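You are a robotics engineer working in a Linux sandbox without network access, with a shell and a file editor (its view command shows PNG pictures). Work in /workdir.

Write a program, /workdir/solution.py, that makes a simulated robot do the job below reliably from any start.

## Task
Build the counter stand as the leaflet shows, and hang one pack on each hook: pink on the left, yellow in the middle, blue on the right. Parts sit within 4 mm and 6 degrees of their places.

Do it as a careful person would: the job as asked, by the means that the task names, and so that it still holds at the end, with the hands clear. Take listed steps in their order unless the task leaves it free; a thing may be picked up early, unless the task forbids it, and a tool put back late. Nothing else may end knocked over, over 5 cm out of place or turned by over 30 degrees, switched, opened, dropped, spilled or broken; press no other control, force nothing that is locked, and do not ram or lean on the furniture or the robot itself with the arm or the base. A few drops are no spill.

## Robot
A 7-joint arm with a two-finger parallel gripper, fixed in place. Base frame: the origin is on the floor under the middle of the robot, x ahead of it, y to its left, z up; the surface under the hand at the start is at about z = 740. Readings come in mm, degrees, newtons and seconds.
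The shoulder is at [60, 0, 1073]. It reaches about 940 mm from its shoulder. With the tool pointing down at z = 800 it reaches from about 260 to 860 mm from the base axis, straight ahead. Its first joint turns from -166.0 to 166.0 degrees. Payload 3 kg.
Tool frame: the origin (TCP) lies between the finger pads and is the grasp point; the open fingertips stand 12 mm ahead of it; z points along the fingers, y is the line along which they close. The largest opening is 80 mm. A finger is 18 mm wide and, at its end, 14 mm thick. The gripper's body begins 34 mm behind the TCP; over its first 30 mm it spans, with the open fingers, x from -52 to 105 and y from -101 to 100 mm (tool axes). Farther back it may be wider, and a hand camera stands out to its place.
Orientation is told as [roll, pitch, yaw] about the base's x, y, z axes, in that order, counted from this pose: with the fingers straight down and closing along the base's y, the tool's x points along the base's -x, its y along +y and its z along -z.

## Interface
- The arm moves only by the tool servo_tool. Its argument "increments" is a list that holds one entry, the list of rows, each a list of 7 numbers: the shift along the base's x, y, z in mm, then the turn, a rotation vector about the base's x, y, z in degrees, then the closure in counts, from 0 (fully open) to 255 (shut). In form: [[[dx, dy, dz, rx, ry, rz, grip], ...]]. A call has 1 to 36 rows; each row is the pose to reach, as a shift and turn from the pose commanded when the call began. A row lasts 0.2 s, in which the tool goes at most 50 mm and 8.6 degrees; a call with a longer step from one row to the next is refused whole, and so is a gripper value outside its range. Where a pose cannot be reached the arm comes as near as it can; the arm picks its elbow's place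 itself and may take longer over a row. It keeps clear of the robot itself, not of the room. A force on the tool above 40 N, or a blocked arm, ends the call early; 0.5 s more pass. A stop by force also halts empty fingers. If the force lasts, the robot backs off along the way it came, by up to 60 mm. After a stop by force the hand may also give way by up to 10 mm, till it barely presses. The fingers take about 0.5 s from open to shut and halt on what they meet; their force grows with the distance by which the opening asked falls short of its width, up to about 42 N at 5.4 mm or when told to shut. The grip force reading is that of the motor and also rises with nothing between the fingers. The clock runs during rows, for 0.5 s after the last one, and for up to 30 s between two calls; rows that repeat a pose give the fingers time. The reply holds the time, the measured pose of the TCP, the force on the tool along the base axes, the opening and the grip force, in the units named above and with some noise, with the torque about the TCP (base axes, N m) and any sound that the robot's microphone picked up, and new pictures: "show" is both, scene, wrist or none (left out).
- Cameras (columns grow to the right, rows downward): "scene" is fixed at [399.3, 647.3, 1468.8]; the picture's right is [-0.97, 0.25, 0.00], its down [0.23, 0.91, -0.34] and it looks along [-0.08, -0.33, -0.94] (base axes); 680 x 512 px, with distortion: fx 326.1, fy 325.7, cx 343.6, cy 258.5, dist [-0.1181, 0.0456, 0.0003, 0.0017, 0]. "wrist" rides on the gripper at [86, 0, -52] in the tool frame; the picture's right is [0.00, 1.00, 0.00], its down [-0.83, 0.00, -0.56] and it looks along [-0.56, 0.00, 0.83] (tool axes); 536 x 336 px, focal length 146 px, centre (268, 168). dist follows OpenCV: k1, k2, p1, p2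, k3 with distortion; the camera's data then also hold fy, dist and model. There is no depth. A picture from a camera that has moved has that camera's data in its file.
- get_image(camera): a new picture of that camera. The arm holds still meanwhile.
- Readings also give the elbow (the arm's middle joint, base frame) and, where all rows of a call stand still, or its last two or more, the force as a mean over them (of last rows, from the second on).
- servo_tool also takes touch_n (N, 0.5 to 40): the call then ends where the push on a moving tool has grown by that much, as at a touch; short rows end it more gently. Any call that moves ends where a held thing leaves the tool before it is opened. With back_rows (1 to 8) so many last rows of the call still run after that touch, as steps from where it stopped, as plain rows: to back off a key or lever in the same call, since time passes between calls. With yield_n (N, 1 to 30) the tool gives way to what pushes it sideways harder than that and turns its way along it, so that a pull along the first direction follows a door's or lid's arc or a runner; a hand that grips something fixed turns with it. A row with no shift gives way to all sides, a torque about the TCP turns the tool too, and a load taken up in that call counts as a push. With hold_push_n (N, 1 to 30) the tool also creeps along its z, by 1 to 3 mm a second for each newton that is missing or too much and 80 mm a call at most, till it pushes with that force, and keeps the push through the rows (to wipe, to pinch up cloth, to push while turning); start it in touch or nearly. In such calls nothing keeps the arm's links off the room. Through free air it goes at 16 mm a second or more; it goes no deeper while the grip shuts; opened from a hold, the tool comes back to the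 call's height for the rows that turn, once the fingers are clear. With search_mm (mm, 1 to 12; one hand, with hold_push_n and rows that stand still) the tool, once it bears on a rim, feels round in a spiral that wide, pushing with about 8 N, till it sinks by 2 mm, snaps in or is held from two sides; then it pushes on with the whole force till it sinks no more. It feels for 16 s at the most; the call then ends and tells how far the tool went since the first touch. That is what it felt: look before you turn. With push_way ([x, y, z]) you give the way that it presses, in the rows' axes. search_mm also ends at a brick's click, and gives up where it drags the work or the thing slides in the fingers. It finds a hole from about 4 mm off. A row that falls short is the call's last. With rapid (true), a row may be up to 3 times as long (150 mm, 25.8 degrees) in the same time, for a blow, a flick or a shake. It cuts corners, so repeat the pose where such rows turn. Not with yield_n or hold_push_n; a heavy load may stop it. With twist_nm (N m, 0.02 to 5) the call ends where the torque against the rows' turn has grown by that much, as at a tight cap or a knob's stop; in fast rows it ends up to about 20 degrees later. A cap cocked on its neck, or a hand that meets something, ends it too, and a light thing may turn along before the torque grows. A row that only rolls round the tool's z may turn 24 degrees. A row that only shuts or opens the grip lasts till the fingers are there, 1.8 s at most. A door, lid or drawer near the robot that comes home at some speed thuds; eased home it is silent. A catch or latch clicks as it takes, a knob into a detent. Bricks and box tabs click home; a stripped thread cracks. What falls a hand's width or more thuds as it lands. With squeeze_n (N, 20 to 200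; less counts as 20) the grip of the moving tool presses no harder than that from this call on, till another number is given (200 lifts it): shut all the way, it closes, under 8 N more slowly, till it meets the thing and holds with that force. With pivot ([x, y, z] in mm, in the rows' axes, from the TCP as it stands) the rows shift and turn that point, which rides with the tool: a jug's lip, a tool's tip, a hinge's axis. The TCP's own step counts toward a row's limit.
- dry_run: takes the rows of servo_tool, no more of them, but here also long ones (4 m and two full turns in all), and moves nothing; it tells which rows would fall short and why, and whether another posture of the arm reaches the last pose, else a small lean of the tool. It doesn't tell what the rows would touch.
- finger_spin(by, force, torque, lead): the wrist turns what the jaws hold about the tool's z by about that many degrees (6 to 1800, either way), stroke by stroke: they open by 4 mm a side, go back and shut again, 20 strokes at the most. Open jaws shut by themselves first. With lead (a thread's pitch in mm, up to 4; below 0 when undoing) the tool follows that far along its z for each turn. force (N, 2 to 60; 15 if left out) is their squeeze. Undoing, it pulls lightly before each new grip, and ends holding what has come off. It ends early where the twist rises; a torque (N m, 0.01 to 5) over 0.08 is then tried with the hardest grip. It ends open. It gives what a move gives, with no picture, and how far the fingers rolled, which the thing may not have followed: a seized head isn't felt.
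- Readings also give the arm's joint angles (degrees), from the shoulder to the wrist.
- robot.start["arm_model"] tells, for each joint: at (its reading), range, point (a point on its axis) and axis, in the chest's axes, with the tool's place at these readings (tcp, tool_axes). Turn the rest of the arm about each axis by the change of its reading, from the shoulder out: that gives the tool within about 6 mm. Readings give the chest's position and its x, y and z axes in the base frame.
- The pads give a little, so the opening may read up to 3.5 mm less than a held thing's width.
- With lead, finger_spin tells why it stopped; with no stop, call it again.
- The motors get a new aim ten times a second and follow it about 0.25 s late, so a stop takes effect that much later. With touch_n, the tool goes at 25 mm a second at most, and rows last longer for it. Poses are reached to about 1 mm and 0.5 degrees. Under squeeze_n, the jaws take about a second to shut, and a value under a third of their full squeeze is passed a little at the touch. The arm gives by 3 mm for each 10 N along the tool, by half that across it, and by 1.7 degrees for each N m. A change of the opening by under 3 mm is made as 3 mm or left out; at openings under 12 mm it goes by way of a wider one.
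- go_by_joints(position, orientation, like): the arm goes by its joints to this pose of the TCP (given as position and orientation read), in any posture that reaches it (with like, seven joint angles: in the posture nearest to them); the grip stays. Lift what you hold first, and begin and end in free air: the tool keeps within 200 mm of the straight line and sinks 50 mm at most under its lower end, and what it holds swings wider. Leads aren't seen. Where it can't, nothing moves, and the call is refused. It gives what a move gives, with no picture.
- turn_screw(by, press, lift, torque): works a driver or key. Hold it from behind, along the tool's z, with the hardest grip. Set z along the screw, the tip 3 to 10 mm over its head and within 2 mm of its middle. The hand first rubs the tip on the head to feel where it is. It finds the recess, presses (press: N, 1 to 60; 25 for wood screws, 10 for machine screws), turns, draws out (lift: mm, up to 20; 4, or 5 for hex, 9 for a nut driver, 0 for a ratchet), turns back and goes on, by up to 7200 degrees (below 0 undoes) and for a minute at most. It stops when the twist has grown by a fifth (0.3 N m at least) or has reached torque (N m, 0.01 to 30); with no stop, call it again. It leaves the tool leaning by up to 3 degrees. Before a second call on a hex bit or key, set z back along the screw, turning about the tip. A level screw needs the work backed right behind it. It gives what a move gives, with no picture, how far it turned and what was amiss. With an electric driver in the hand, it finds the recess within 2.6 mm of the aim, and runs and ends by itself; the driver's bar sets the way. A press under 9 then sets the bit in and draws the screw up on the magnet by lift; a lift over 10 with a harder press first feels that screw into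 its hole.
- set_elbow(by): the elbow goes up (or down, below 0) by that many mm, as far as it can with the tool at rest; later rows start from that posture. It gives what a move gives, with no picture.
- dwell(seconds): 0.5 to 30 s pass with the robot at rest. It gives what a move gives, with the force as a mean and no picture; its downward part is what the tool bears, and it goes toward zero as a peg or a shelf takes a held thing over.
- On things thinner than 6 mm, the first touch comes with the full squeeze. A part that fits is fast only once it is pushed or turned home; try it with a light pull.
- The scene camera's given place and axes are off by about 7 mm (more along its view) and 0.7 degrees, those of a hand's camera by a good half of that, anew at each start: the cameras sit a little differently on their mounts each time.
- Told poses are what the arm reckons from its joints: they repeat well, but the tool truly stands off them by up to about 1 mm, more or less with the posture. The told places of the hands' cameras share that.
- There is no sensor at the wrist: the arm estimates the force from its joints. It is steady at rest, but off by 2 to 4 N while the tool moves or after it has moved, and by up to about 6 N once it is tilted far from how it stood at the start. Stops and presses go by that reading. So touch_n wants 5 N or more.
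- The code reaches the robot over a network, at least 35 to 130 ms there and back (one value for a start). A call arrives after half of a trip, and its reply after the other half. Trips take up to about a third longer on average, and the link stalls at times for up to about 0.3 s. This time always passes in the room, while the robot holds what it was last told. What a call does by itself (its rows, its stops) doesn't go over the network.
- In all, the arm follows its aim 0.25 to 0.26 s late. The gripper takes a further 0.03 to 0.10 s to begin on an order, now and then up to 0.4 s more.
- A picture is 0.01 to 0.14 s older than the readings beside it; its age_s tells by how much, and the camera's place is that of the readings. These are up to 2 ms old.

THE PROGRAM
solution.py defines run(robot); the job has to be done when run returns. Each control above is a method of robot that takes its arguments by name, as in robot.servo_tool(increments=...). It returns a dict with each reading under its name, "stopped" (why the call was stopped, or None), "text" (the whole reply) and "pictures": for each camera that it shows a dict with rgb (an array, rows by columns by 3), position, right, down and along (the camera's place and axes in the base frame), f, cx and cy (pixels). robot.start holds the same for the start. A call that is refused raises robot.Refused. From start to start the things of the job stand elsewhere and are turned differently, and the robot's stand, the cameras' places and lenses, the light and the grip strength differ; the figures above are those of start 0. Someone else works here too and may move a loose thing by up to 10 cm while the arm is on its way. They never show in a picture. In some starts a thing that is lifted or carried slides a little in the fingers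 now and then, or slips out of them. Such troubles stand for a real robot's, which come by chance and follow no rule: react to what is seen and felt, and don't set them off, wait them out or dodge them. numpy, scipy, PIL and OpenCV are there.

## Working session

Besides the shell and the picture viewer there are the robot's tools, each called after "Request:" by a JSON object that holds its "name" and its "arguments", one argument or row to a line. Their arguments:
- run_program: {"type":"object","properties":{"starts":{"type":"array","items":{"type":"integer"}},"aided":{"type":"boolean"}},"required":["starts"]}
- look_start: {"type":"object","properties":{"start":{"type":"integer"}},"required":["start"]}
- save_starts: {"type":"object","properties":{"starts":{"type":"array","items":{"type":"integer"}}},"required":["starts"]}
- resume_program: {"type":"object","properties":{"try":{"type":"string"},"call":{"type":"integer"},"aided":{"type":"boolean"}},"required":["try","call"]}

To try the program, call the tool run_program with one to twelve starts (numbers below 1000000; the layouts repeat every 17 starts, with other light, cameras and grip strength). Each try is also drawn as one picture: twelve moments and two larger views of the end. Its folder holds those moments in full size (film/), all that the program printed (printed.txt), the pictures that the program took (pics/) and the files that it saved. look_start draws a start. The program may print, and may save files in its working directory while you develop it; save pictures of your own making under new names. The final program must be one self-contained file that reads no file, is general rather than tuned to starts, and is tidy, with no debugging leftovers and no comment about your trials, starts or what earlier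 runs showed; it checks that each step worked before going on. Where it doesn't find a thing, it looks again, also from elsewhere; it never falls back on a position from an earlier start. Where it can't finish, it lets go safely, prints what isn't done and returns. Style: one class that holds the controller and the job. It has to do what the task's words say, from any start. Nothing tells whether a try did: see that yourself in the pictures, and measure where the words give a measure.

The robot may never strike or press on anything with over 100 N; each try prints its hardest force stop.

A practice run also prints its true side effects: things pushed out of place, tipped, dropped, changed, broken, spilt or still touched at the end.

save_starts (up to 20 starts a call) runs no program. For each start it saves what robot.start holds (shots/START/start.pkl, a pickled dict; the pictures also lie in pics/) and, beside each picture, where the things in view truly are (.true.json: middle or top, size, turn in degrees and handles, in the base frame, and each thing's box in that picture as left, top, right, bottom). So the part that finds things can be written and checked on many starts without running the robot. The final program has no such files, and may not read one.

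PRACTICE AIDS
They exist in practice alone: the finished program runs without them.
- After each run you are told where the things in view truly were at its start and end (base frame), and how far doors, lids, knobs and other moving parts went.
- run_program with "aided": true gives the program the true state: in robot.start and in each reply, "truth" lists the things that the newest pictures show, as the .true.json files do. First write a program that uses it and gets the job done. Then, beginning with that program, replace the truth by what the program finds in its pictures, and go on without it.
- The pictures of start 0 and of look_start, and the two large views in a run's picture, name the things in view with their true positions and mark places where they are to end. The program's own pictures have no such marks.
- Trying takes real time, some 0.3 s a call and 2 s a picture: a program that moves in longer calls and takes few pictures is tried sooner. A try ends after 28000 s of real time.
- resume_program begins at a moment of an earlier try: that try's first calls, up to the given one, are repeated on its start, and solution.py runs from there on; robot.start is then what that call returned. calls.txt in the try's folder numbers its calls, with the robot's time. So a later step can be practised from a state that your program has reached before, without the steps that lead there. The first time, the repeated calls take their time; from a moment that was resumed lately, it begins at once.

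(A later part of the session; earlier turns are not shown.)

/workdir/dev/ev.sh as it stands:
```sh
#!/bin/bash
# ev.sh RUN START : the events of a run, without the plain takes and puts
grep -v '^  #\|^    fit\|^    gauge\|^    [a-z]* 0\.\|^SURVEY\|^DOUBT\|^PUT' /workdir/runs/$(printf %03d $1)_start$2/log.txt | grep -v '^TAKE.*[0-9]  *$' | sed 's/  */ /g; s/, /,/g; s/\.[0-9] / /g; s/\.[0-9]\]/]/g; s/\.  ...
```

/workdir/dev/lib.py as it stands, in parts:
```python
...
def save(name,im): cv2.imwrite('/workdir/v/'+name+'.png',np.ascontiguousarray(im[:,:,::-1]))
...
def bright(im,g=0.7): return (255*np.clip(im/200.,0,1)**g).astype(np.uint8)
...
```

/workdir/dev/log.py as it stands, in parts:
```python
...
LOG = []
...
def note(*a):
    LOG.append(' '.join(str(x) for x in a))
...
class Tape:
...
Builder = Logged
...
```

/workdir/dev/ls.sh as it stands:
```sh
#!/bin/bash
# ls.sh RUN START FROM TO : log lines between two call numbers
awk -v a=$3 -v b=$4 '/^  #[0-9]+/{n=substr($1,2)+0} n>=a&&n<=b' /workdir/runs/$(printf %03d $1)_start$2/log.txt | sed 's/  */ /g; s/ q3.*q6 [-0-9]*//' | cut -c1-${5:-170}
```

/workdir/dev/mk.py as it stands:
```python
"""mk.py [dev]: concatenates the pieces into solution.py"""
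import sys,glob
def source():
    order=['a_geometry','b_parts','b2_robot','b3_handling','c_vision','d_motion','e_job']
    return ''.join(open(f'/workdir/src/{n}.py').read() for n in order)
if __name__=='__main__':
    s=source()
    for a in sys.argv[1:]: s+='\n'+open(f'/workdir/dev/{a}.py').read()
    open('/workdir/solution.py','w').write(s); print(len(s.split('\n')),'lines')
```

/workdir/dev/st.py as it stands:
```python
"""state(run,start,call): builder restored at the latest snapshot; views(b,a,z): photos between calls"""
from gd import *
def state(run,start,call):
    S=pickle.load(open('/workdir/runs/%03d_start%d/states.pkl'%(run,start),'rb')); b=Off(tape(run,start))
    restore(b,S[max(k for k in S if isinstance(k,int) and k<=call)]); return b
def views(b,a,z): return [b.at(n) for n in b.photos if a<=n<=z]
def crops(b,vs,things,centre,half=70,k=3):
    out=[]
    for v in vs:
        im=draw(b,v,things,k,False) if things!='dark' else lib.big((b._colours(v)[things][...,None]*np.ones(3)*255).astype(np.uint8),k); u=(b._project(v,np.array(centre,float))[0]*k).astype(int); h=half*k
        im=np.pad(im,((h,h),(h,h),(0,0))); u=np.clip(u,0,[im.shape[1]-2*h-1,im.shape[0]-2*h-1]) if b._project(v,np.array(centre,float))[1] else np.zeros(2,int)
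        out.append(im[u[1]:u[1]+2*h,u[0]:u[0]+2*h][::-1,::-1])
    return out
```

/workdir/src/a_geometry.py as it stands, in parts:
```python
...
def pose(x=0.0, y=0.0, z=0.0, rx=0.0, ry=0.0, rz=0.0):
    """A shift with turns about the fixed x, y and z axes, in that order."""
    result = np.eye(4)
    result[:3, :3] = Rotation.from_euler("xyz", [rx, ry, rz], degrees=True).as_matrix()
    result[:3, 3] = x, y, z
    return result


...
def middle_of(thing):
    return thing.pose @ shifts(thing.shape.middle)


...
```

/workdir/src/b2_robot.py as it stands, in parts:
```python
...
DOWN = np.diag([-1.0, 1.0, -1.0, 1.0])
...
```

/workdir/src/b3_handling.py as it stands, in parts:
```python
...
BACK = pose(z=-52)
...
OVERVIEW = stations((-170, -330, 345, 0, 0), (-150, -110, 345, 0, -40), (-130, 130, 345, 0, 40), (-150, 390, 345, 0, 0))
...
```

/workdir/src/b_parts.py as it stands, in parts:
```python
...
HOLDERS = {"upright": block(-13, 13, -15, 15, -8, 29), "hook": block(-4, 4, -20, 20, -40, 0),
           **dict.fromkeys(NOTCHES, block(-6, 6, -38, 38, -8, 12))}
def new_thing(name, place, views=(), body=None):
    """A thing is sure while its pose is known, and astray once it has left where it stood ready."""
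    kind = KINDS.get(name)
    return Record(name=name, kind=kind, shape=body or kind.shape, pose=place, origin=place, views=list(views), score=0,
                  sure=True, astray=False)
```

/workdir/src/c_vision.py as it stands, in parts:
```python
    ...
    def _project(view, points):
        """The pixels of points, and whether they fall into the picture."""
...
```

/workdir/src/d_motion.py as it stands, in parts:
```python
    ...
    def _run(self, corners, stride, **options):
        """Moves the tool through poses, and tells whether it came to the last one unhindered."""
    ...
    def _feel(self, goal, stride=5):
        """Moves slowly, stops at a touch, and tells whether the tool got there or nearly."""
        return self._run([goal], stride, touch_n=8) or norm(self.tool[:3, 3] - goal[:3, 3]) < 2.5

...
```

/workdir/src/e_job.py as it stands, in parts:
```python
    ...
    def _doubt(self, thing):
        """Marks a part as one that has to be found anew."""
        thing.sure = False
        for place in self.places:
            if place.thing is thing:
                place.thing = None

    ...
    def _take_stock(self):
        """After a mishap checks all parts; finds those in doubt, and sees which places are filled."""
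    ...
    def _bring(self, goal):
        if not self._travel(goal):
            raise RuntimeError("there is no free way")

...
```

```bash
cd /workdir; dev/ev.sh 16 0 120 | tail -n +91 | grep -v '^ search' | head -40; echo == 5; dev/ev.sh 16 5 120 | grep -v '^ search\|^LOCATE' | head -70
```

```text
FOUND header 0.98 [29 30 16 -179 77 -179]
MISHAP no header can be taken
LOCATE header #751
FOUND header 1.18 [29 30 16 -179 77 179]
MISHAP no header can be taken
LOCATE header #777
FOUND header 1.17 [29 29 17 -179 77 179]
MISHAP no header can be taken
LOCATE header #804
FOUND header 1.18 [29 30 16 -179 77 179]
real 3035 cpu 326
== 5
MISHAP the upright slipped out of the fingers
FOUND upright 0.82 [18 58 21 138 86 145]
TAKE upright [18 58 21 138 86 145] tool [135 72 20 -2 -3 -173] w 19 roll 0 cost 10 astray
DROP strip [-143 0 86 0 0 0]
MISHAP the strip slipped out of the fingers
FOUND strip 0.48 [-172 0 23 -6 -78 -173]
TAKE strip [-172 0 23 6 78 6] tool [-155 0 38 0 -1 90] w 34 roll 0 cost 13 sink astray
MISHAP the strip is no longer where it was
FOUND strip 0.50 [-166 1 31 -178 -35 0]
TAKE strip [-166 1 31 -178 -35 0] tool [-165 25 30 38 18 -76] w 2 roll 17 cost 22 astray
SETDOWN strip [-9 155 299 51 89 -8]
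FOUND strip 0.90 [4 128 299 34 89 152]
TAKE strip [4 128 299 -34 -89 -27] tool [-36 141 299 -89 0 27] w 3 roll 0 cost 0 astray
DROP bar [-164 86 314 0 0 32]
MISHAP the bar slipped out of the fingers
FOUND bar 0.70 [-171 62 30 -41 77 -13]
FOUND strip 0.73 [-101 0 15 0 2 0]
TAKE bar [-171 62 30 -41 77 -13] tool [-216 168 28 -14 52 106] w 21 roll 0 cost 23 astray
DROP hook [-88 84 164 0 0 0]
MISHAP the hook slipped out of the fingers
FOUND hook 0.72 [-134 44 7 89 0 -56]
TAKE hook [-134 44 7 89 0 -56] tool [-144 88 19 0 45 124] w 2 roll 0 cost 29 astray
SETDOWN hook [1 -142 305 138 90 -101]
FOUND hook 0.83 [0 -143 304 -48 89 71]
TAKE hook [0 -143 304 -48 89 71] tool [6 -155 353 0 -44 -60] w 8 roll 0 cost 9 astray
MISHAP the blue slipped out of the fingers
FOUND blue 0.95 [-171 -40 6 149 89 -30]
TAKE blue [-171 -40 6 149 89 -30] tool [-216 -41 23 0 21 0] w 64 roll 0 cost 25 sink astray
SETDOWN blue [36 139 305 130 -89 -130]
FOUND blue 1.11 [38 139 305 161 -89 -160]
TAKE blue [38 139 305 -161 89 19] tool [-54 117 304 90 0 -89] w 2 roll 0 cost 9 astray
MISHAP the blue slipped out of the fingers
FOUND blue 0.93 [-133 83 14 91 -68 176]
DROP pink [-165 0 96 0 0 0]
MISHAP the pink slipped out of the fingers
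FOUND pink 0.81 [-164 -39 0 0 0 -179]
TAKE pink [-164 -39 0 0 0 0] tool [-165 -61 92 0 0 -89] w 2 roll 0 cost 8 astray
FOUND yellow 0 [-44 1 21 0 -1 0]
MISHAP no blue can be taken
FOUND blue 1.12 [-133 82 14 91 -68 176]
MISHAP no blue can be taken
FOUND blue 1.12 [-133 83 14 91 -68 176]
MISHAP no blue can be taken
FOUND blue 1.11 [-133 83 14 91 -68 177]
MISHAP no blue can be taken
FOUND blue 1.12 [-133 83 14 90 -68 177]
DROP header [-47 252 320 0 1 57]
MISHAP the header slipped out of the fingers
FOUND header 0.96 [-21 272 20 140 -87 -88]
TAKE header [-21 272 20 140 -87 -88] tool [-41 245 33 0 1 -38] w 67 roll 0 cost 14 sink astray
SETDOWN header [31 139 300 175 -89 -175]
FOUND header 1.15 [31 138 299 -174 -89 174]
TAKE header [31 138 299 174 89 -5] tool [-24 168 298 90 0 -89] w 3 roll 0 cost 1 astray
DROP header [8 60 385 -74 54 64]
MISHAP the arm was stopped on its way
SETDOWN header [-210 10 0 0 0 180]
FOUND header 0.73 [-210 5 -1 0 0 179]
TAKE header [-210 5 -1 0 0 0] tool [-210 5 54 0 0 -90] w 3 roll 0 cost 0 astray
HEADER middle [-3 0 303 0 -1 0] 5 0.79
real 3911 cpu 372
```

```bash
cd /workdir; echo == 15; dev/ev.sh 16 15 120 | grep -v '^ search\|^LOCATE' | head -90; echo == 3; dev/ev.sh 16 3 120 | grep -v '^ search\|^LOCATE' | head -40
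```

```text
== 15
DROP strip [-51 315 53 0 -4 91]
MISHAP the strip slipped out of the fingers
FOUND strip 0.92 [-50 326 8 0 -72 90]
SETDOWN header [-210 10 0 0 0 0]
FOUND header 0.79 [-209 8 -1 0 0 0]
FOUND strip 1.04 [-50 325 8 0 -72 89]
TAKE strip [-50 325 8 0 -72 89] tool [-50 310 23 -1 0 0] w 34 roll 0 cost 12 sink astray
SETDOWN strip [18 -139 299 25 -89 -25]
FOUND strip 1.12 [19 -140 299 178 -89 -179]
TAKE strip [19 -140 299 -178 89 0] tool [-11 -109 299 90 0 -90] w 3 roll 0 cost 0 astray
DROP hook [-114 -172 284 0 -1 0]
MISHAP the hook slipped out of the fingers
FOUND hook 0.76 [-177 -155 7 -91 0 -102]
TAKE header [-209 8 -1 0 0 0] tool [-209 8 54 0 0 -90] w 3 roll 0 cost 0 astray
SETDOWN header [-210 10 0 0 0 0]
FOUND header 0.80 [-209 9 -1 0 0 0]
FOUND hook 0.91 [-177 -155 8 -92 -1 -102]
TAKE header [-209 9 -1 0 0 0] tool [-209 8 54 0 0 -89] w 3 roll 0 cost 0 astray
SETDOWN header [-210 10 0 0 0 0]
FOUND header 0.82 [-209 10 -1 0 0 0]
FOUND hook 0.90 [-177 -155 7 -91 0 -102]
TAKE header [-209 10 -1 0 0 0] tool [-209 10 54 0 0 -89] w 3 roll 0 cost 0 astray
SETDOWN header [-210 10 0 0 0 0]
FOUND header 0.96 [-210 10 7 98 -87 80]
FOUND hook 0.60 [-172 -157 8 -90 -3 -102]
TAKE header [-210 10 7 98 -87 80] tool [-178 -50 24 0 -2 -91] w 68 roll 0 cost 19 sink astray
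SETDOWN header [31 -139 300 -174 -89 175]
DROP header [-209 10 142 100 -87 77]
MISHAP the header slipped out of the fingers
FOUND header 1.15 [-214 9 6 100 -87 76]
FOUND hook 0.61 [-174 -165 9 -92 -5 -98]
TAKE header [-214 9 6 100 -87 76] tool [-182 -36 23 0 -2 -93] w 68 roll 0 cost 19 sink astray
SETDOWN header [31 -139 300 -174 -89 175]
FOUND header 1.16 [31 -139 299 -173 -88 173]
FOUND hook 0.92 [-174 -166 8 -90 0 -99]
TAKE hook [-174 -166 8 -90 0 -99] tool [-183 -124 18 0 0 -99] w 2 roll 0 cost 28 astray
SETDOWN hook [-1 139 306 -171 89 8]
FOUND hook 0.98 [-1 139 304 -137 89 43]
TAKE hook [-1 139 304 -137 89 43] tool [14 139 350 0 0 -179] w 8 roll 0 cost 6 astray
NOWAY [-102 -193 129 0 0 -120] [-85 -60 327 0 0 -30]
NOWAY [-102 -193 129 0 0 -120] [-150 0 400 0 0 0]
NOWAY [-102 -193 129 0 0 -120] [-85 -110 327 0 0 30]
NOWAY [-102 -193 129 0 0 -120] [-150 0 400 0 0 0]
NOWAY [-102 -193 129 0 0 -120] [7 -85 327 0 0 180]
NOWAY [-102 -193 129 0 0 -120] [-150 0 400 0 0 0]
NOWAY [-102 -193 129 0 0 -120] [-43 332 232 0 20 30]
NOWAY [-102 -193 129 0 0 -120] [-150 0 400 0 0 0]
NOWAY [-102 -193 129 0 0 -120] [-185 250 219 0 -20 30]
NOWAY [-102 -193 129 0 0 -120] [-150 0 400 0 0 0]
NOWAY [-102 -193 129 0 0 -120] [0 300 219 0 -20 180]
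NOWAY [-102 -193 129 0 0 -120] [-150 0 400 0 0 0]
NOWAY [-102 -193 129 0 0 -120] [-100 49 327 0 0 -90]
NOWAY [-102 -193 129 0 0 -120] [-150 0 400 0 0 0]
NOWAY [-102 -193 129 0 0 -120] [-118 0 240 0 0 0]
NOWAY [-102 -193 129 0 0 -120] [-150 0 400 0 0 0]
NOWAY [-102 -193 129 0 0 -120] [-132 56 232 0 20 120]
NOWAY [-102 -193 129 0 0 -120] [-150 0 400 0 0 0]
NOWAY [-102 -193 129 0 0 -120] [-215 -250 219 0 -20 -30]
NOWAY [-102 -193 129 0 0 -120] [-150 0 400 0 0 0]
NOWAY [-102 -193 129 0 0 -120] [-229 -300 219 0 -20 0]
NOWAY [-102 -193 129 0 0 -120] [-150 0 400 0 0 0]
NOWAY [-102 -193 129 0 0 -120] [-215 -349 219 0 -20 30]
NOWAY [-102 -193 129 0 0 -120] [-150 0 400 0 0 0]
NOWAY [-102 -193 129 0 0 -120] [-86 -181 385 0 -20 -30]
NOWAY [-102 -193 129 0 0 -120] [-150 0 400 0 0 0]
NOWAY [-102 -193 129 0 0 -120] [-17 -379 290 0 -20 30]
NOWAY [-102 -193 129 0 0 -120] [-150 0 400 0 0 0]
NOWAY [-102 -193 129 0 0 -120] [87 -243 324 0 20 120]
NOWAY [-102 -193 129 0 0 -120] [-150 0 400 0 0 0]
NOWAY [-102 -193 129 0 0 -120] [119 99 219 0 -20 -90]
NOWAY [-102 -193 129 0 0 -120] [-150 0 400 0 0 0]
NOWAY [-102 -193 129 0 0 -120] [95 -43 327 0 0 60]
NOWAY [-102 -193 129 0 0 -120] [-150 0 400 0 0 0]
NOWAY [-102 -193 129 0 0 -120] [120 64 232 0 20 90]
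NOWAY [-102 -193 129 0 0 -120] [-150 0 400 0 0 0]
NOWAY [-102 -193 129 0 0 -120] [-85 450 219 0 -20 30]
NOWAY [-102 -193 129 0 0 -120] [-150 0 400 0 0 0]
NOWAY [-102 -193 129 0 0 -120] [49 414 219 0 -20 120]
NOWAY [-102 -193 129 0 0 -120] [-150 0 400 0 0 0]
NOWAY [-102 -193 129 0 0 -120] [15 509 240 0 0 -150]
NOWAY [-102 -193 129 0 0 -120] [-150 0 400 0 0 0]
NOWAY [-102 -193 129 0 0 -120] [-135 -430 219 0 -20 -30]
NOWAY [-102 -193 129 0 0 -120] [-150 0 400 0 0 0]
NOWAY [-102 -193 129 0 0 -120] [-149 -480 219 0 -20 0]
NOWAY [-102 -193 129 0 0 -120] [-150 0 400 0 0 0]
NOWAY [-102 -193 129 0 0 -120] [-49 -415 232 0 20 90]
NOWAY [-102 -193 129 0 0 -120] [-150 0 400 0 0 0]
NOTFOUND hook 1.16 [31 -139 299 173 88 -6]
MISHAP the fingers met something on their way to the hook
NOWAY [-68 -253 147 0 20 -150] [126 87 261 0 0 -30]
== 3
DROP upright [55 -302 72 0 0 0]
MISHAP the upright slipped out of the fingers
FOUND upright 0.82 [65 -329 7 0 0 0]
TAKE upright [65 -329 7 0 0 0] tool [64 -329 271 0 -25 0] w 20 roll 0 cost 0 astray
DROP strip [-115 -3 124 -1 1 22]
MISHAP the strip slipped out of the fingers
FOUND strip 0.93 [-132 2 18 -40 76 0]
TAKE strip [-132 2 18 -40 76 0] tool [-52 -69 49 0 -8 -49] w 35 roll 0 cost 18 sink astray
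SETDOWN strip [17 -140 299 -5 -89 5]
FOUND strip 1.12 [17 -139 299 -169 -88 169]
TAKE strip [17 -139 299 169 88 -11] tool [-13 -109 298 91 0 -90] w 3 roll 0 cost 0 astray
DROP blue [-165 -144 177 0 0 0]
MISHAP the blue slipped out of the fingers
FOUND blue 0.96 [-165 -159 1 1 -69 -175]
TAKE blue [-165 -159 1 -1 69 4] tool [-127 -155 33 0 1 5] w 64 roll 0 cost 16 sink astray
MISHAP the arm was stopped on its way
SETDOWN blue [-40 139 304 1 89 1]
MISHAP the blue slipped out of the fingers
FOUND blue 0.96 [-164 -167 2 0 70 1]
TAKE blue [-164 -167 2 0 70 1] tool [-126 -166 33 0 2 1] w 64 roll 0 cost 17 sink astray
MISHAP the fingers missed the blue
FOUND blue 1.15 [-166 -164 2 -1 71 0]
TAKE blue [-166 -164 2 -1 71 0] tool [-151 -163 25 0 3 0] w 64 roll 0 cost 16 sink astray
HEADER middle [-3 -1 303 0 0 0] 5 0.59
real 2521 cpu 183
```

```bash
cd /workdir; dev/py <<'E'
import glob,re
for f in sorted(glob.glob('/workdir/runs/*/log.txt')):
    L=open(f).read().split('\n')
    for i,l in enumerate(L):
        if 'slipped out' in l and l.startswith('MISHAP') and not any(x.startswith('DROP') for x in L[max(0,i-6):i]):
            c=[x for x in L[max(0,i-4):i] if x.startswith('  #')]
            tk=[x for x in L[:i] if x.startswith('TAKE')][-1:]
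            fo=[x for x in L[i:] if x.startswith('FOUND') or x.startswith('NOTFOUND')][:1]
            sq=lambda s:re.sub(r'\s+',' ',re.sub(r'\.\d*','',s))
            print(f.split('/')[3],l.split()[2],'ASTRAY' if tk and 'astray' in tk[0] else '',sq(tk[0].split('tool')[0])[5:32] if tk else '','|',sq(c[-1].split(' F ')[0])[:50] if c else '','|',sq(fo[0])[6:] if fo else '')
E
```

```text
014_start13 hook  hook [ -10 -304 40 -0 -2 0] |  #334 664s move [-165 -84 177 0 -19 -90] | hook 0 [-128 -79 21 -0 -6 89]
014_start13 hook  hook [ -10 -344 39 -0 -2 0] |  #386 770s move [-164 37 179 -0 -19 89] | hook 0 [-152 -107 6 91 0 -81]
014_start6 blue ASTRAY blue [ -65 -164 11 -0 -67 7 |  #622 1296s feel [ -90 -242 99 -0 24 -107] | blue 0 [ -78 -178 -0 -0 50 -89]
014_start8 strip ASTRAY strip [-211 1 0 -173 -89 -7 |  #139 280s move [ 0 139 351 0 0 90] | strip 0 [ 84 154 18 112 -82 -78]
015_start13 strip  strip [-58 301 9 -0 0 -88]  |  #85 194s move [-165 72 136 0 0 -75] | strip 0 [-141 79 1 -177 -89 -167]
015_start13 strip ASTRAY strip [ 8 154 299 38 89 -82 |  #235 568s move [-99 -30 240 0 0 89] | strip 0 [-105 1 36 -178 -42 0]
015_start13 hook  hook [ -10 -264 40 -0 -2 -0 |  #383 889s move [ -74 -264 225 -2 12 89] | hook 0 [-123 -323 23 89 59 -2 ]
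015_start13 hook ASTRAY hook [ -42 -282 7 90 0 16]  |  #603 1357s move [ -87 -278 179 0 -22 16] | hook 0 [ -95 -296 12 172 30 77]
015_start13 hook  hook [ -11 -424 39 -0 -2 -0 |  #804 1797s feel [ -11 -424 93 1 -0 -90] | hook 0 [ -11 -424 39 -0 -1 0]
015_start6 bar  bar [-76 252 8 -0 -0 88]  |  #225 492s feel [-76 252 73 -0 0 178] | bar 0 [ -77 268 17 -179 82 90]
015_start6 bar ASTRAY bar [-77 268 17 179 -82 -89 |  #267 578s feel [-120 257 63 3 0 0] | bar 0 [-80 270 18 178 -79 -88]
015_start6 bar ASTRAY bar [-80 270 18 178 -79 -88 |  #305 660s feel [-148 257 52 -4 -0 -179] | bar 0 [-81 270 19 178 -78 -87]
015_start9 bar  bar [-117 203 2 -1 0 88]  |  #78 179s move [-211 203 151 -1 -0 178] | bar 0 [-165 198 3 2 68 -91]
015_start9 pink  pink [-131 -399 8 -0 0 2 ]  |  #447 987s move [-164 -227 269 0 0 -89] | pink 0 [-143 -246 32 -178 69 -178]
016_start0 header ASTRAY header [ -1 50 138 56 2 9]  |  #713 1665s feel [ 4 57 312 3 -11 98] | header 0 [ 29 30 16 -179 77 -179]
016_start3 blue ASTRAY blue [-165 -159 1 -1 69 4]  |  #401 1068s move [ 5 140 359 0 21 0] | blue 0 [-164 -167 2 -0 70 1]
016_start5 upright  upright [ 64 -249 7 -0 -0 3 |  #33 86s move [ 6 101 337 0 -24 -0] | upright 0 [ 18 58 21 138 86 145]
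016_start5 blue  blue [-189 -239 8 0 0 -0]  |  #542 1298s move [-144 -64 180 0 0 90] | blue 0 [-171 -40 6 149 89 -30]
016_start5 blue ASTRAY blue [ 38 139 305 -161 89 1 |  #606 1478s move [-164 -0 356 -0 0 90] | blue 0 [-133 83 14 91 -68 176 ]
```

```bash
cd /workdir; ls -t v | head -80 | tr '\n' ' '; ls v | grep -i leaf
```

```text
a.png g1.png b.png c.png s0.png m2.png m1.png m0.png 
```

View /workdir/runs/016_start5/film.png

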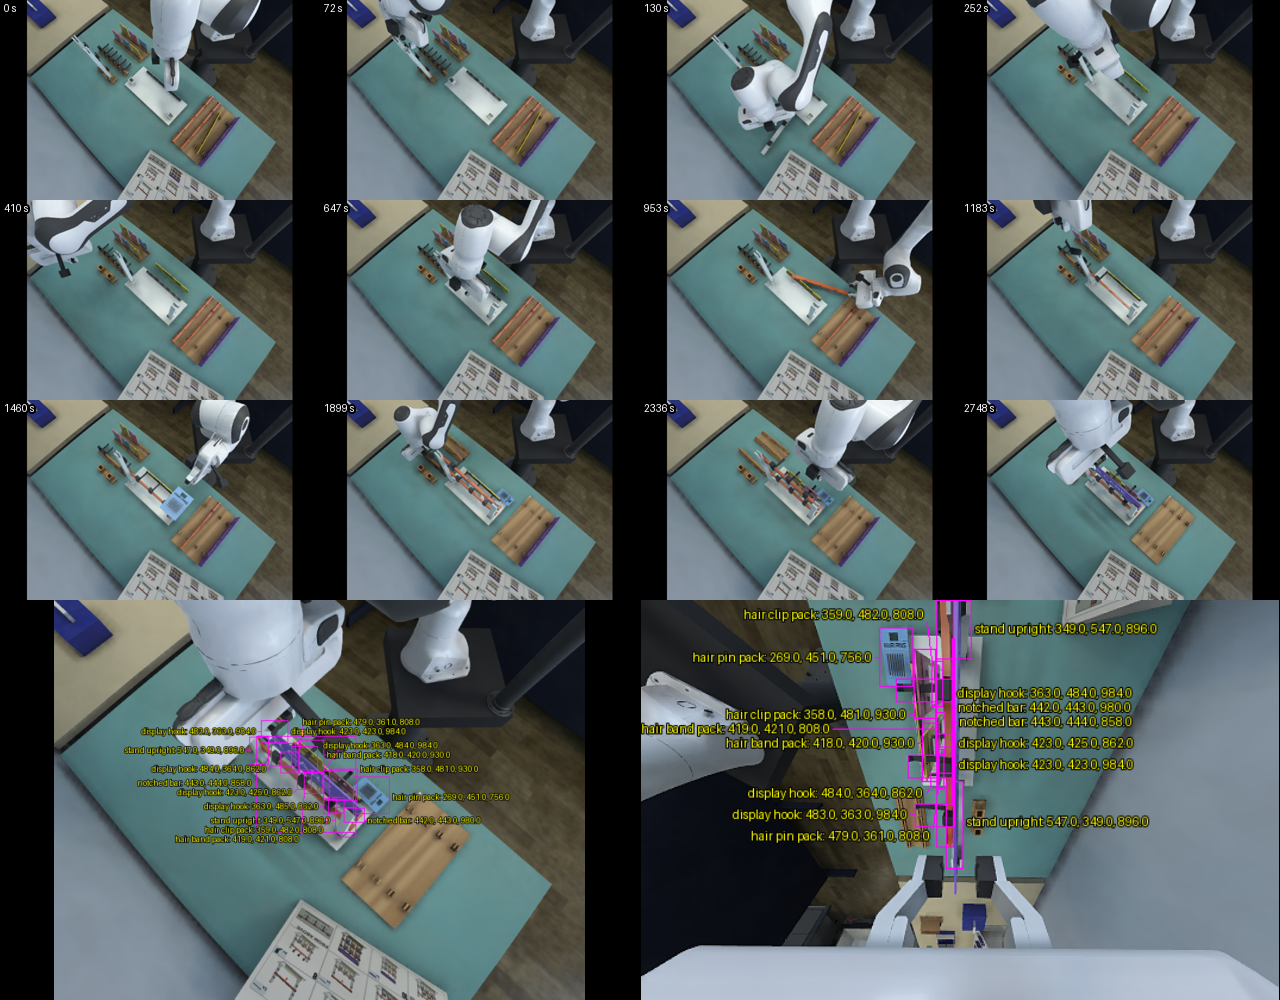

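```bash
cd /workdir; cat dev/off.py | cut -c1-200; dev/ls.sh 16 0 138 147 140; cat > dev/resume.py <<'E'
# ---- development: goes on from the state of an earlier try
def resumed(robot, run, call):
    T = pickle.load(open(f'/workdir/runs/{run}/tape.pkl', 'rb')); S = pickle.load(open(f'/workdir/runs/{run}/states.pkl', 'rb'))
    st = S[max(k for k in S if isinstance(k, int) and k <= call + 1)]
    tape = Tape(robot); tape.states = {}; tape.events = []; now = robot.start; tape.start = T[0][2]; tape.tape = [T[0]]
    b = Builder(tape); tape.b = b
    b.reply = now if 'position' in now else next(r for n, k, r in T[call::-1] if 'position' in r)
    for k in ('frame', 'eye', 'mount', 'white', 'table_tint', 'hand_rim', 'opening', 'grip', 'held_width'): setattr(b, k, st[k])
    b.room = st['room'].astype(float); b.snags = list(st['snags'])
    for name, P, sure, astray, holder in st['things']:
        th = new_thing(name, P.copy(), body=HOLDERS[holder] if holder else None); th.sure, th.astray = sure, astray; b.things.append(th)
    for p, i in zip(b.places, st['placed']): p.thing = None if i is None else b.things[i]
    return tape, b
def run(robot):
    tape, b = resumed(robot, RUN, CALL); t = time.time()
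    try: play(b)
    except Exception:
        note(traceback.format_exc()); print(traceback.format_exc()[-300:])
    note('real %.0f cpu %.0f' % (time.time() - t, time.process_time())); print(LOG[-1], 'calls', len(tape.tape), *tape.events[:8])
    open('log.txt', 'w').write('\n'.join(LOG) + '\n'); pickle.dump(tape.tape, open('tape.pkl', 'wb')); pickle.dump(tape.states, open('states.pkl', 'wb'))
E
cat > dev/x1.py <<'E'
RUN, CALL = '016_start0', 145
def play(b):
    def strip(): return next(t for t in b.things if t.name == 'strip')
    def drag(shift, yaw, pitch, push):
        t = strip(); b.opening = 0.0
        c = middle_of(t)[:3, 3] + (0, 0, 1.5)
        tool = pose(*c) @ pose(rz=yaw) @ pose(ry=pitch) @ DOWN @ pose(x=9 * np.sign(pitch), z=-12)
        b._bring(tool @ BACK); b._feel(pose(z=8) @ tool); b._feel(pose(z=-8) @ tool, 1)
        end = pose(*shift) @ b.tool
        note('DRAG', b._run([end], 4, hold_push_n=push, push_way=[0, 0, -1]))
        b._run([pose(z=40) @ b.tool], 8); b._doubt(t); b._take_stock()
    drag((-45, 0, 0), 0, 0, 6)
    drag((0, -40, 0), 0, 25, 6)
    drag((0, 40, 0), 90, -45, 8)
    drag((90, 0, 0), 0, 0, 6)
E
cd dev; python3 mk.py log resume x1
```

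```text
"""offline survey from a tape's photos"""
from replay import *
import re
class Off(StandBuilder):
    def __init__(s,t):
        s.t=t; super().__init__(Replay(t)); s.photos=[n for n,c in enumerate(t) if c[0]=='get_image' and 'wrist' in c[2]['pictures']]
    def at(s,n):
        s.reply=next(s.t[k][2] for k in range(n,-1,-1) if 'position' in s.t[k][2]); return s._view(unpack(s.t[n][2]))
    def _photo(s,camera='wrist'): return s._view(s.robot.start,camera)
    def _look_from(s,goals):
        out=[]
        for g in goals:
            for n in s.photos[:12]:
                s.reply=next(s.t[k][2] for k in range(n,-1,-1) if 'position' in s.t[k][2])
                if norm(s.tool[:3,3]-g[:3,3])<30: out.append(s.at(n)); break
        s.seen=getattr(s,'seen',[])+out
        return out
def surveyed(run,start,fresh=False):
    import os
    b=Off(tape(run,start)); f=f'/tmp/sv_{run}_{start}.pkl'
    if os.path.exists(f) and not fresh:
        b.__dict__.update(pickle.load(open(f,'rb')))
        for th in b.things:
            if th.name in KINDS: th.kind=KINDS[th.name]; th.shape=th.kind.shape
    else:
        b._survey(); pickle.dump({k:v for k,v in b.__dict__.items() if k in('frame','eye','mount','white','table_tint','hand_rim','room','things','seen')},open(f,'wb'))
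    return b
if __name__=='__main__':
    ims=[]
    for a in sys.argv[1:]:
        run,start=map(int,a.split(':')); t=time.time(); b=surveyed(run,start,True)
        print(start,show(b.frame)[2:],'base %.2f %.2f'%(b.things[0].score,b._match(b.things[0],b.seen[:4])),' '.join('%s%.2f/%.2f%s'%(t.name[:2],t.score,b._match(t,b.seen[:4]),'' if t.sure else '?') f
 #138 334s move [-149.9 390.8 345.1 -0.2 -0.1 0.1] F [-0.2, -0.9, 1.5] op 0.0
 #139 photo
 #140 337s move [-130.3 128.8 345.1 0.1 -0.4 40. ] F [-1.3, -1.2, 0.3] op 0.0
 #141 photo
 #142 340s move [-149.7 -109.5 344.9 -0. 0.2 -40.3] F [-0.2, -0.4, 0.9] op 0.0
 #143 photo
 #144 342s move [-170.2 -330.2 345.1 -0. -0. 0. ] F [-0.2, -0.2, 0.8] op 0.0
 #145 photo
LOCATE strip from call 146
 #146 348s move [-49.6 -32.8 344.8 5.3 -17. 160. ] F [0.0, -1.4, 1.0] op 0.0
 #147 351s move [-34.4 2.9 235.8 0.1 -20.2 179.7] F [0.7, 1.0, 2.0] op 0.0
1803 lines
```

Request:
{"name": "resume_program", "arguments": {
  "try": "016_start0",
  "call": 145,
  "aided": true
}}

```text
start 0: the program ran to its end; ended at 460 s after 45 calls; force stops 0; side effects: none; picture: runs/017_start0/film.png
truly, at the start (base frame, mm): stand upright middle [707.0, 283.0, 890.0], turned -45.0 degrees; stand upright middle [763.0, 226.0, 890.0], turned -45.0 degrees; notched bar middle [269.0, 531.0, 759.0], turned 45.0 degrees; display hook middle [622.0, 233.0, 781.0], turned -45.0 degrees; hair clip pack middle [581.0, 58.0, 794.0], turned -45.0 degrees; display hook middle [650.0, 204.0, 781.0], turned -45.0 degrees; hair band pack middle [638.0, 1.0, 794.0], turned -45.0 degrees; display hook middle [678.0, 176.0, 781.0], turned -45.0 degrees; hair pin pack middle [525.0, 115.0, 794.0], turned -45.0 degrees; notched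 bar middle [234.0, 566.0, 759.0], turned 45.0 degrees; display hook middle [706.0, 148.0, 781.0], turned -45.0 degrees; hair clip pack middle [679.0, 42.0, 794.0], turned -45.0 degrees; display hook middle [735.0, 120.0, 781.0], turned -45.0 degrees; hair band pack middle [566.0, 156.0, 794.0], turned -45.0 degrees; display hook middle [763.0, 91.0, 781.0], turned -45.0 degrees; hair pin pack middle [622.0, 99.0, 794.0], turned -45.0 degrees
truly, at the end (base frame, mm): stand upright middle [385.0, 512.0, 896.0], turned -45.0 degrees; stand upright middle [583.0, 315.0, 896.0], turned -45.0 degrees; notched bar middle [269.0, 531.0, 759.0], turned 45.0 degrees; display hook middle [622.0, 233.0, 781.0], turned -45.0 degrees; hair clip pack middle [581.0, 58.0, 794.0], turned -45.0 degrees; display hook middle [650.0, 204.0, 781.0], turned -45.0 degrees; hair band pack middle [638.0, 1.0, 794.0], turned -45.0 degrees; display hook middle [678.0, 176.0, 781.0], turned -45.0 degrees; hair pin pack middle [525.0, 115.0, 794.0], turned -45.0 degrees; notched bar middle [234.0, 566.0, 759.0], turned 45.0 degrees; display hook middle [706.0, 148.0, 781.0], turned -45.0 degrees; hair clip pack middle [679.0, 42.0, 794.0], turned -45.0 degrees; display hook middle [735.0, 120.0, 781.0], turned -45.0 degrees; hair band pack middle [566.0, 156.0, 794.0], turned -45.0 degrees; display hook middle [763.0, 91.0, 781.0], turned -45.0 degrees; hair pin pack middle [622.0, 99.0, 794.0], turned -45.0 degrees
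^^^^^^^^^^^^^^^^^^^^^^^
  File "solution.py", line 1795, in drag
    b._bring(tool @ BACK); b._feel(pose(z=8) @ tool); b._feel(pose(z=-8) @ tool, 1)
    ~~~~~~~~^^^^^^^^^^^^^
  File "solution.py", line 1432, in _bring
    raise RuntimeError("there is no free way")
RuntimeError: there is no free way

real 71 cpu 15 calls 46
```

```bash
cd /workdir; grep -v "photo" runs/017_start0/log.txt | sed 's/  */ /g; s/ q3.*q6 [-0-9]*//' | cut -c1-200 | grep -v "^ #.*move.* 2[0-9][0-9]\.[0-9] " | head -50
```

```text
 #1 346s move [-134.2 2.1 67.3 0.1 -0.1 -0.1] F [-0.9, -0.8, 1.5] op 0.0
 #2 349s feel [-133.3 3.2 22.5 0.1 -0.1 -0.1] F [0.1, -1.0, 2.2] op 0.0
 #3 352s feel [-133.4 2.7 14.5 -0.1 0.3 -0.1] F [-0.5, -0.8, 3.0] op 0.0 stopped in row 14: the force on the tool changed by as much as was asked; the commanded pose now lies on the row's line, as far
 #4 356s move [-178.3 2.8 14.3 -0.1 0.2 0. ] F [1.7, 1.0, 4.7] op 0.0
DRAG True
 #5 357s move [-178.5 2.5 53.1 -0.2 0.3 -0.1] F [0.2, 0.1, -0.2] op 0.0
DOUBT strip [-151.1 2.8 0.6 1.8 86.7 1. ]
LOCATE strip from call 6
 search strip 3 0.95 [-195, 3, 0, -4, 87, -5] 0.21 [23, -2, 214, -83, -48, -163] 
 #13 382s move [-154.7 3.5 151.8 6. -16.5 157.8] F [1.4, 0.2, 0.5] op 0.0
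 #14 384s move [-154.4 3.1 128.7 0.1 -20.1 179.8] F [0.1, 0.4, 0.4] op 0.0
 #16 387s move [-176.7 -20.3 128.5 -0. -19.9 90. ] F [0.6, -1.0, 1.7] op 0.0
 #18 392s move [-154.8 3.1 128.7 -0.1 -0.1 -0.1] F [1.2, -0.4, -0.4] op 0.0
 #20 396s move [-177.6 -19. 128.4 0.1 -0.1 -89.9] F [0.2, -1.3, 1.4] op 0.0
 search strip 4 0.94 [-194, 3, 0, 0, -87, 179] 0.17 [-177, 79, 120, -80, 2, 24] 
FOUND strip 0.94 [-194.3 3.3 0.4 0.2 -86.8 178.9]
 #22 403s move [-157.7 2.6 65.1 -0.4 25.3 -0.2] F [0.5, 0.3, 1.3] op 0.0
 #23 406s feel [-180.5 3.2 25.6 -0.1 24.9 -0.1] F [-0.3, -1.0, 2.0] op 0.0
 #24 409s feel [-179.8 3.1 17.2 0.4 25.1 0.1] F [-1.0, -1.3, 3.5] op 0.0 stopped in row 12: the force on the tool changed by as much as was asked; the commanded pose now lies on the row's line, as far
 #25 411s move [-178.6 -36.8 17. 0.4 25. 0.2] F [-1.9, 2.0, 6.1] op 0.0
DRAG True
 #26 413s move [-179.8 -37.3 54.8 0.3 25.1 0.1] F [-0.2, -0.6, 1.1] op 0.0
DOUBT strip [-194.3 3.3 0.4 -0.2 86.8 -1.1]
LOCATE strip from call 27
 #33 431s set_elbow [-195.2 2.3 256.6 -0. 0.2 0.3] F [1.4, -2.2, 0.0] op 0.0 out of reach, approached as far as the arm can: row 1
 search strip 3 0.95 [-192, -36, 0, -2, 86, -3] 0.32 [-182, -174, 168, -96, 3, -131] 
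 #35 438s move [-152.2 -36.2 152.9 5.4 -17. 157.4] F [0.6, -1.2, 1.3] op 0.0
 #36 440s move [-152.4 -36. 128.9 0. -19.9 -179.9] F [0.4, -0.7, 1.6] op 0.0
 #38 444s move [-174.3 -59.2 129.2 0.1 -20.1 89.6] F [0.5, -0.8, 1.4] op 0.0
 #40 448s move [-152.7 -37. 128. -0.3 0.2 0.5] F [0.7, -1.5, -0.2] op 0.0
 #42 452s move [-186.2 -16.5 128.6 0.3 -20.1 -60.4] F [-0.5, -0.6, -0.9] op 0.0
 search strip 4 0.95 [-192, -37, 0, 1, 86, 0] 0.20 [-107, -61, 82, -77, 45, 43] 
FOUND strip 0.95 [-192.3 -36.5 0.4 0.9 86.4 -0.1]
NOWAY [-186.2 -16.5 128.6 0.3 -20.1 -60.4] [-174.9 -75.7 54.6 0. -45. 90. ]
 #44 460s move [-150.1 -0.2 400.5 -0. -0.1 0. ] F [1.1, 0.2, 0.2] op 0.0
 #45 460s set_elbow [-150.1 -0.1 400.5 0.1 -0. 0. ] F [1.1, 0.1, 0.3] op 0.0 out of reach, approached as far as the arm can: row 1
NOWAY [-150.1 -0.1 400.5 0.1 -0. 0. ] [-174.9 -75.7 54.6 0. -45. 90. ]
Traceback (most recent call last):
 File "solution.py", line 1782, in run
 try: play(b)
 ~~~~^^^
 File "solution.py", line 1801, in play
 drag((0, 40, 0), 90, -45, 8)
 ~~~~^^^^^^^^^^^^^^^^^^^^^^^^
 File "solution.py", line 1795, in drag
 b._bring(tool @ BACK); b._feel(pose(z=8) @ tool); b._feel(pose(z=-8) @ tool, 1)
 ~~~~~~~~^^^^^^^^^^^^^
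 File "solution.py", line 1432, in _bring
 raise RuntimeError("there is no free way")
RuntimeError: there is no free way
```

```bash
cd /workdir; dev/py <<'E'
from st import *
b=state(16,5,900)
ph=[n for n in b.photos]
# last overview pictures
best=[]
for n in ph[::-1]:
    v=b.at(n); T=b.tool
    for k,g in enumerate(OVERVIEW):
        if norm(T[:3,3]-g[:3,3])<10 and k not in [x[0] for x in best]: best.append((k,v))
    if len(best)==4: break
best=dict(best)
ims=[]
for k,(y0,y1) in ((3,(480,180)),(0,(-160,-480))):
    v=best[k]; s=2
    X,Y=np.meshgrid(np.arange(140,-280,-1/s),np.arange(y0,y1,-1/s),indexing='ij')
    uv=b._project(v,np.stack([X,Y,np.full_like(X,8)],-1))[0].astype(np.float32)
    im=cv2.remap(v.rgb,uv[...,0],uv[...,1],cv2.INTER_CUBIC); im=lib.bright(im)
    for x in range(-250,150,50): cv2.line(im,(0,(140-x)*s),(12,(140-x)*s),(255,255,0)); cv2.putText(im,str(x),(14,(140-x)*s+4),0,0.4,(255,255,0))
    for y in range(y1//50*50+50,y0,50): cv2.line(im,((y0-y)*s,0),((y0-y)*s,12),(255,255,0)); cv2.putText(im,str(y),((y0-y)*s-12,24),0,0.4,(255,255,0))
    ims.append(im)
lib.save('a',np.hstack(ims))
E
```

```text
(no output)
```

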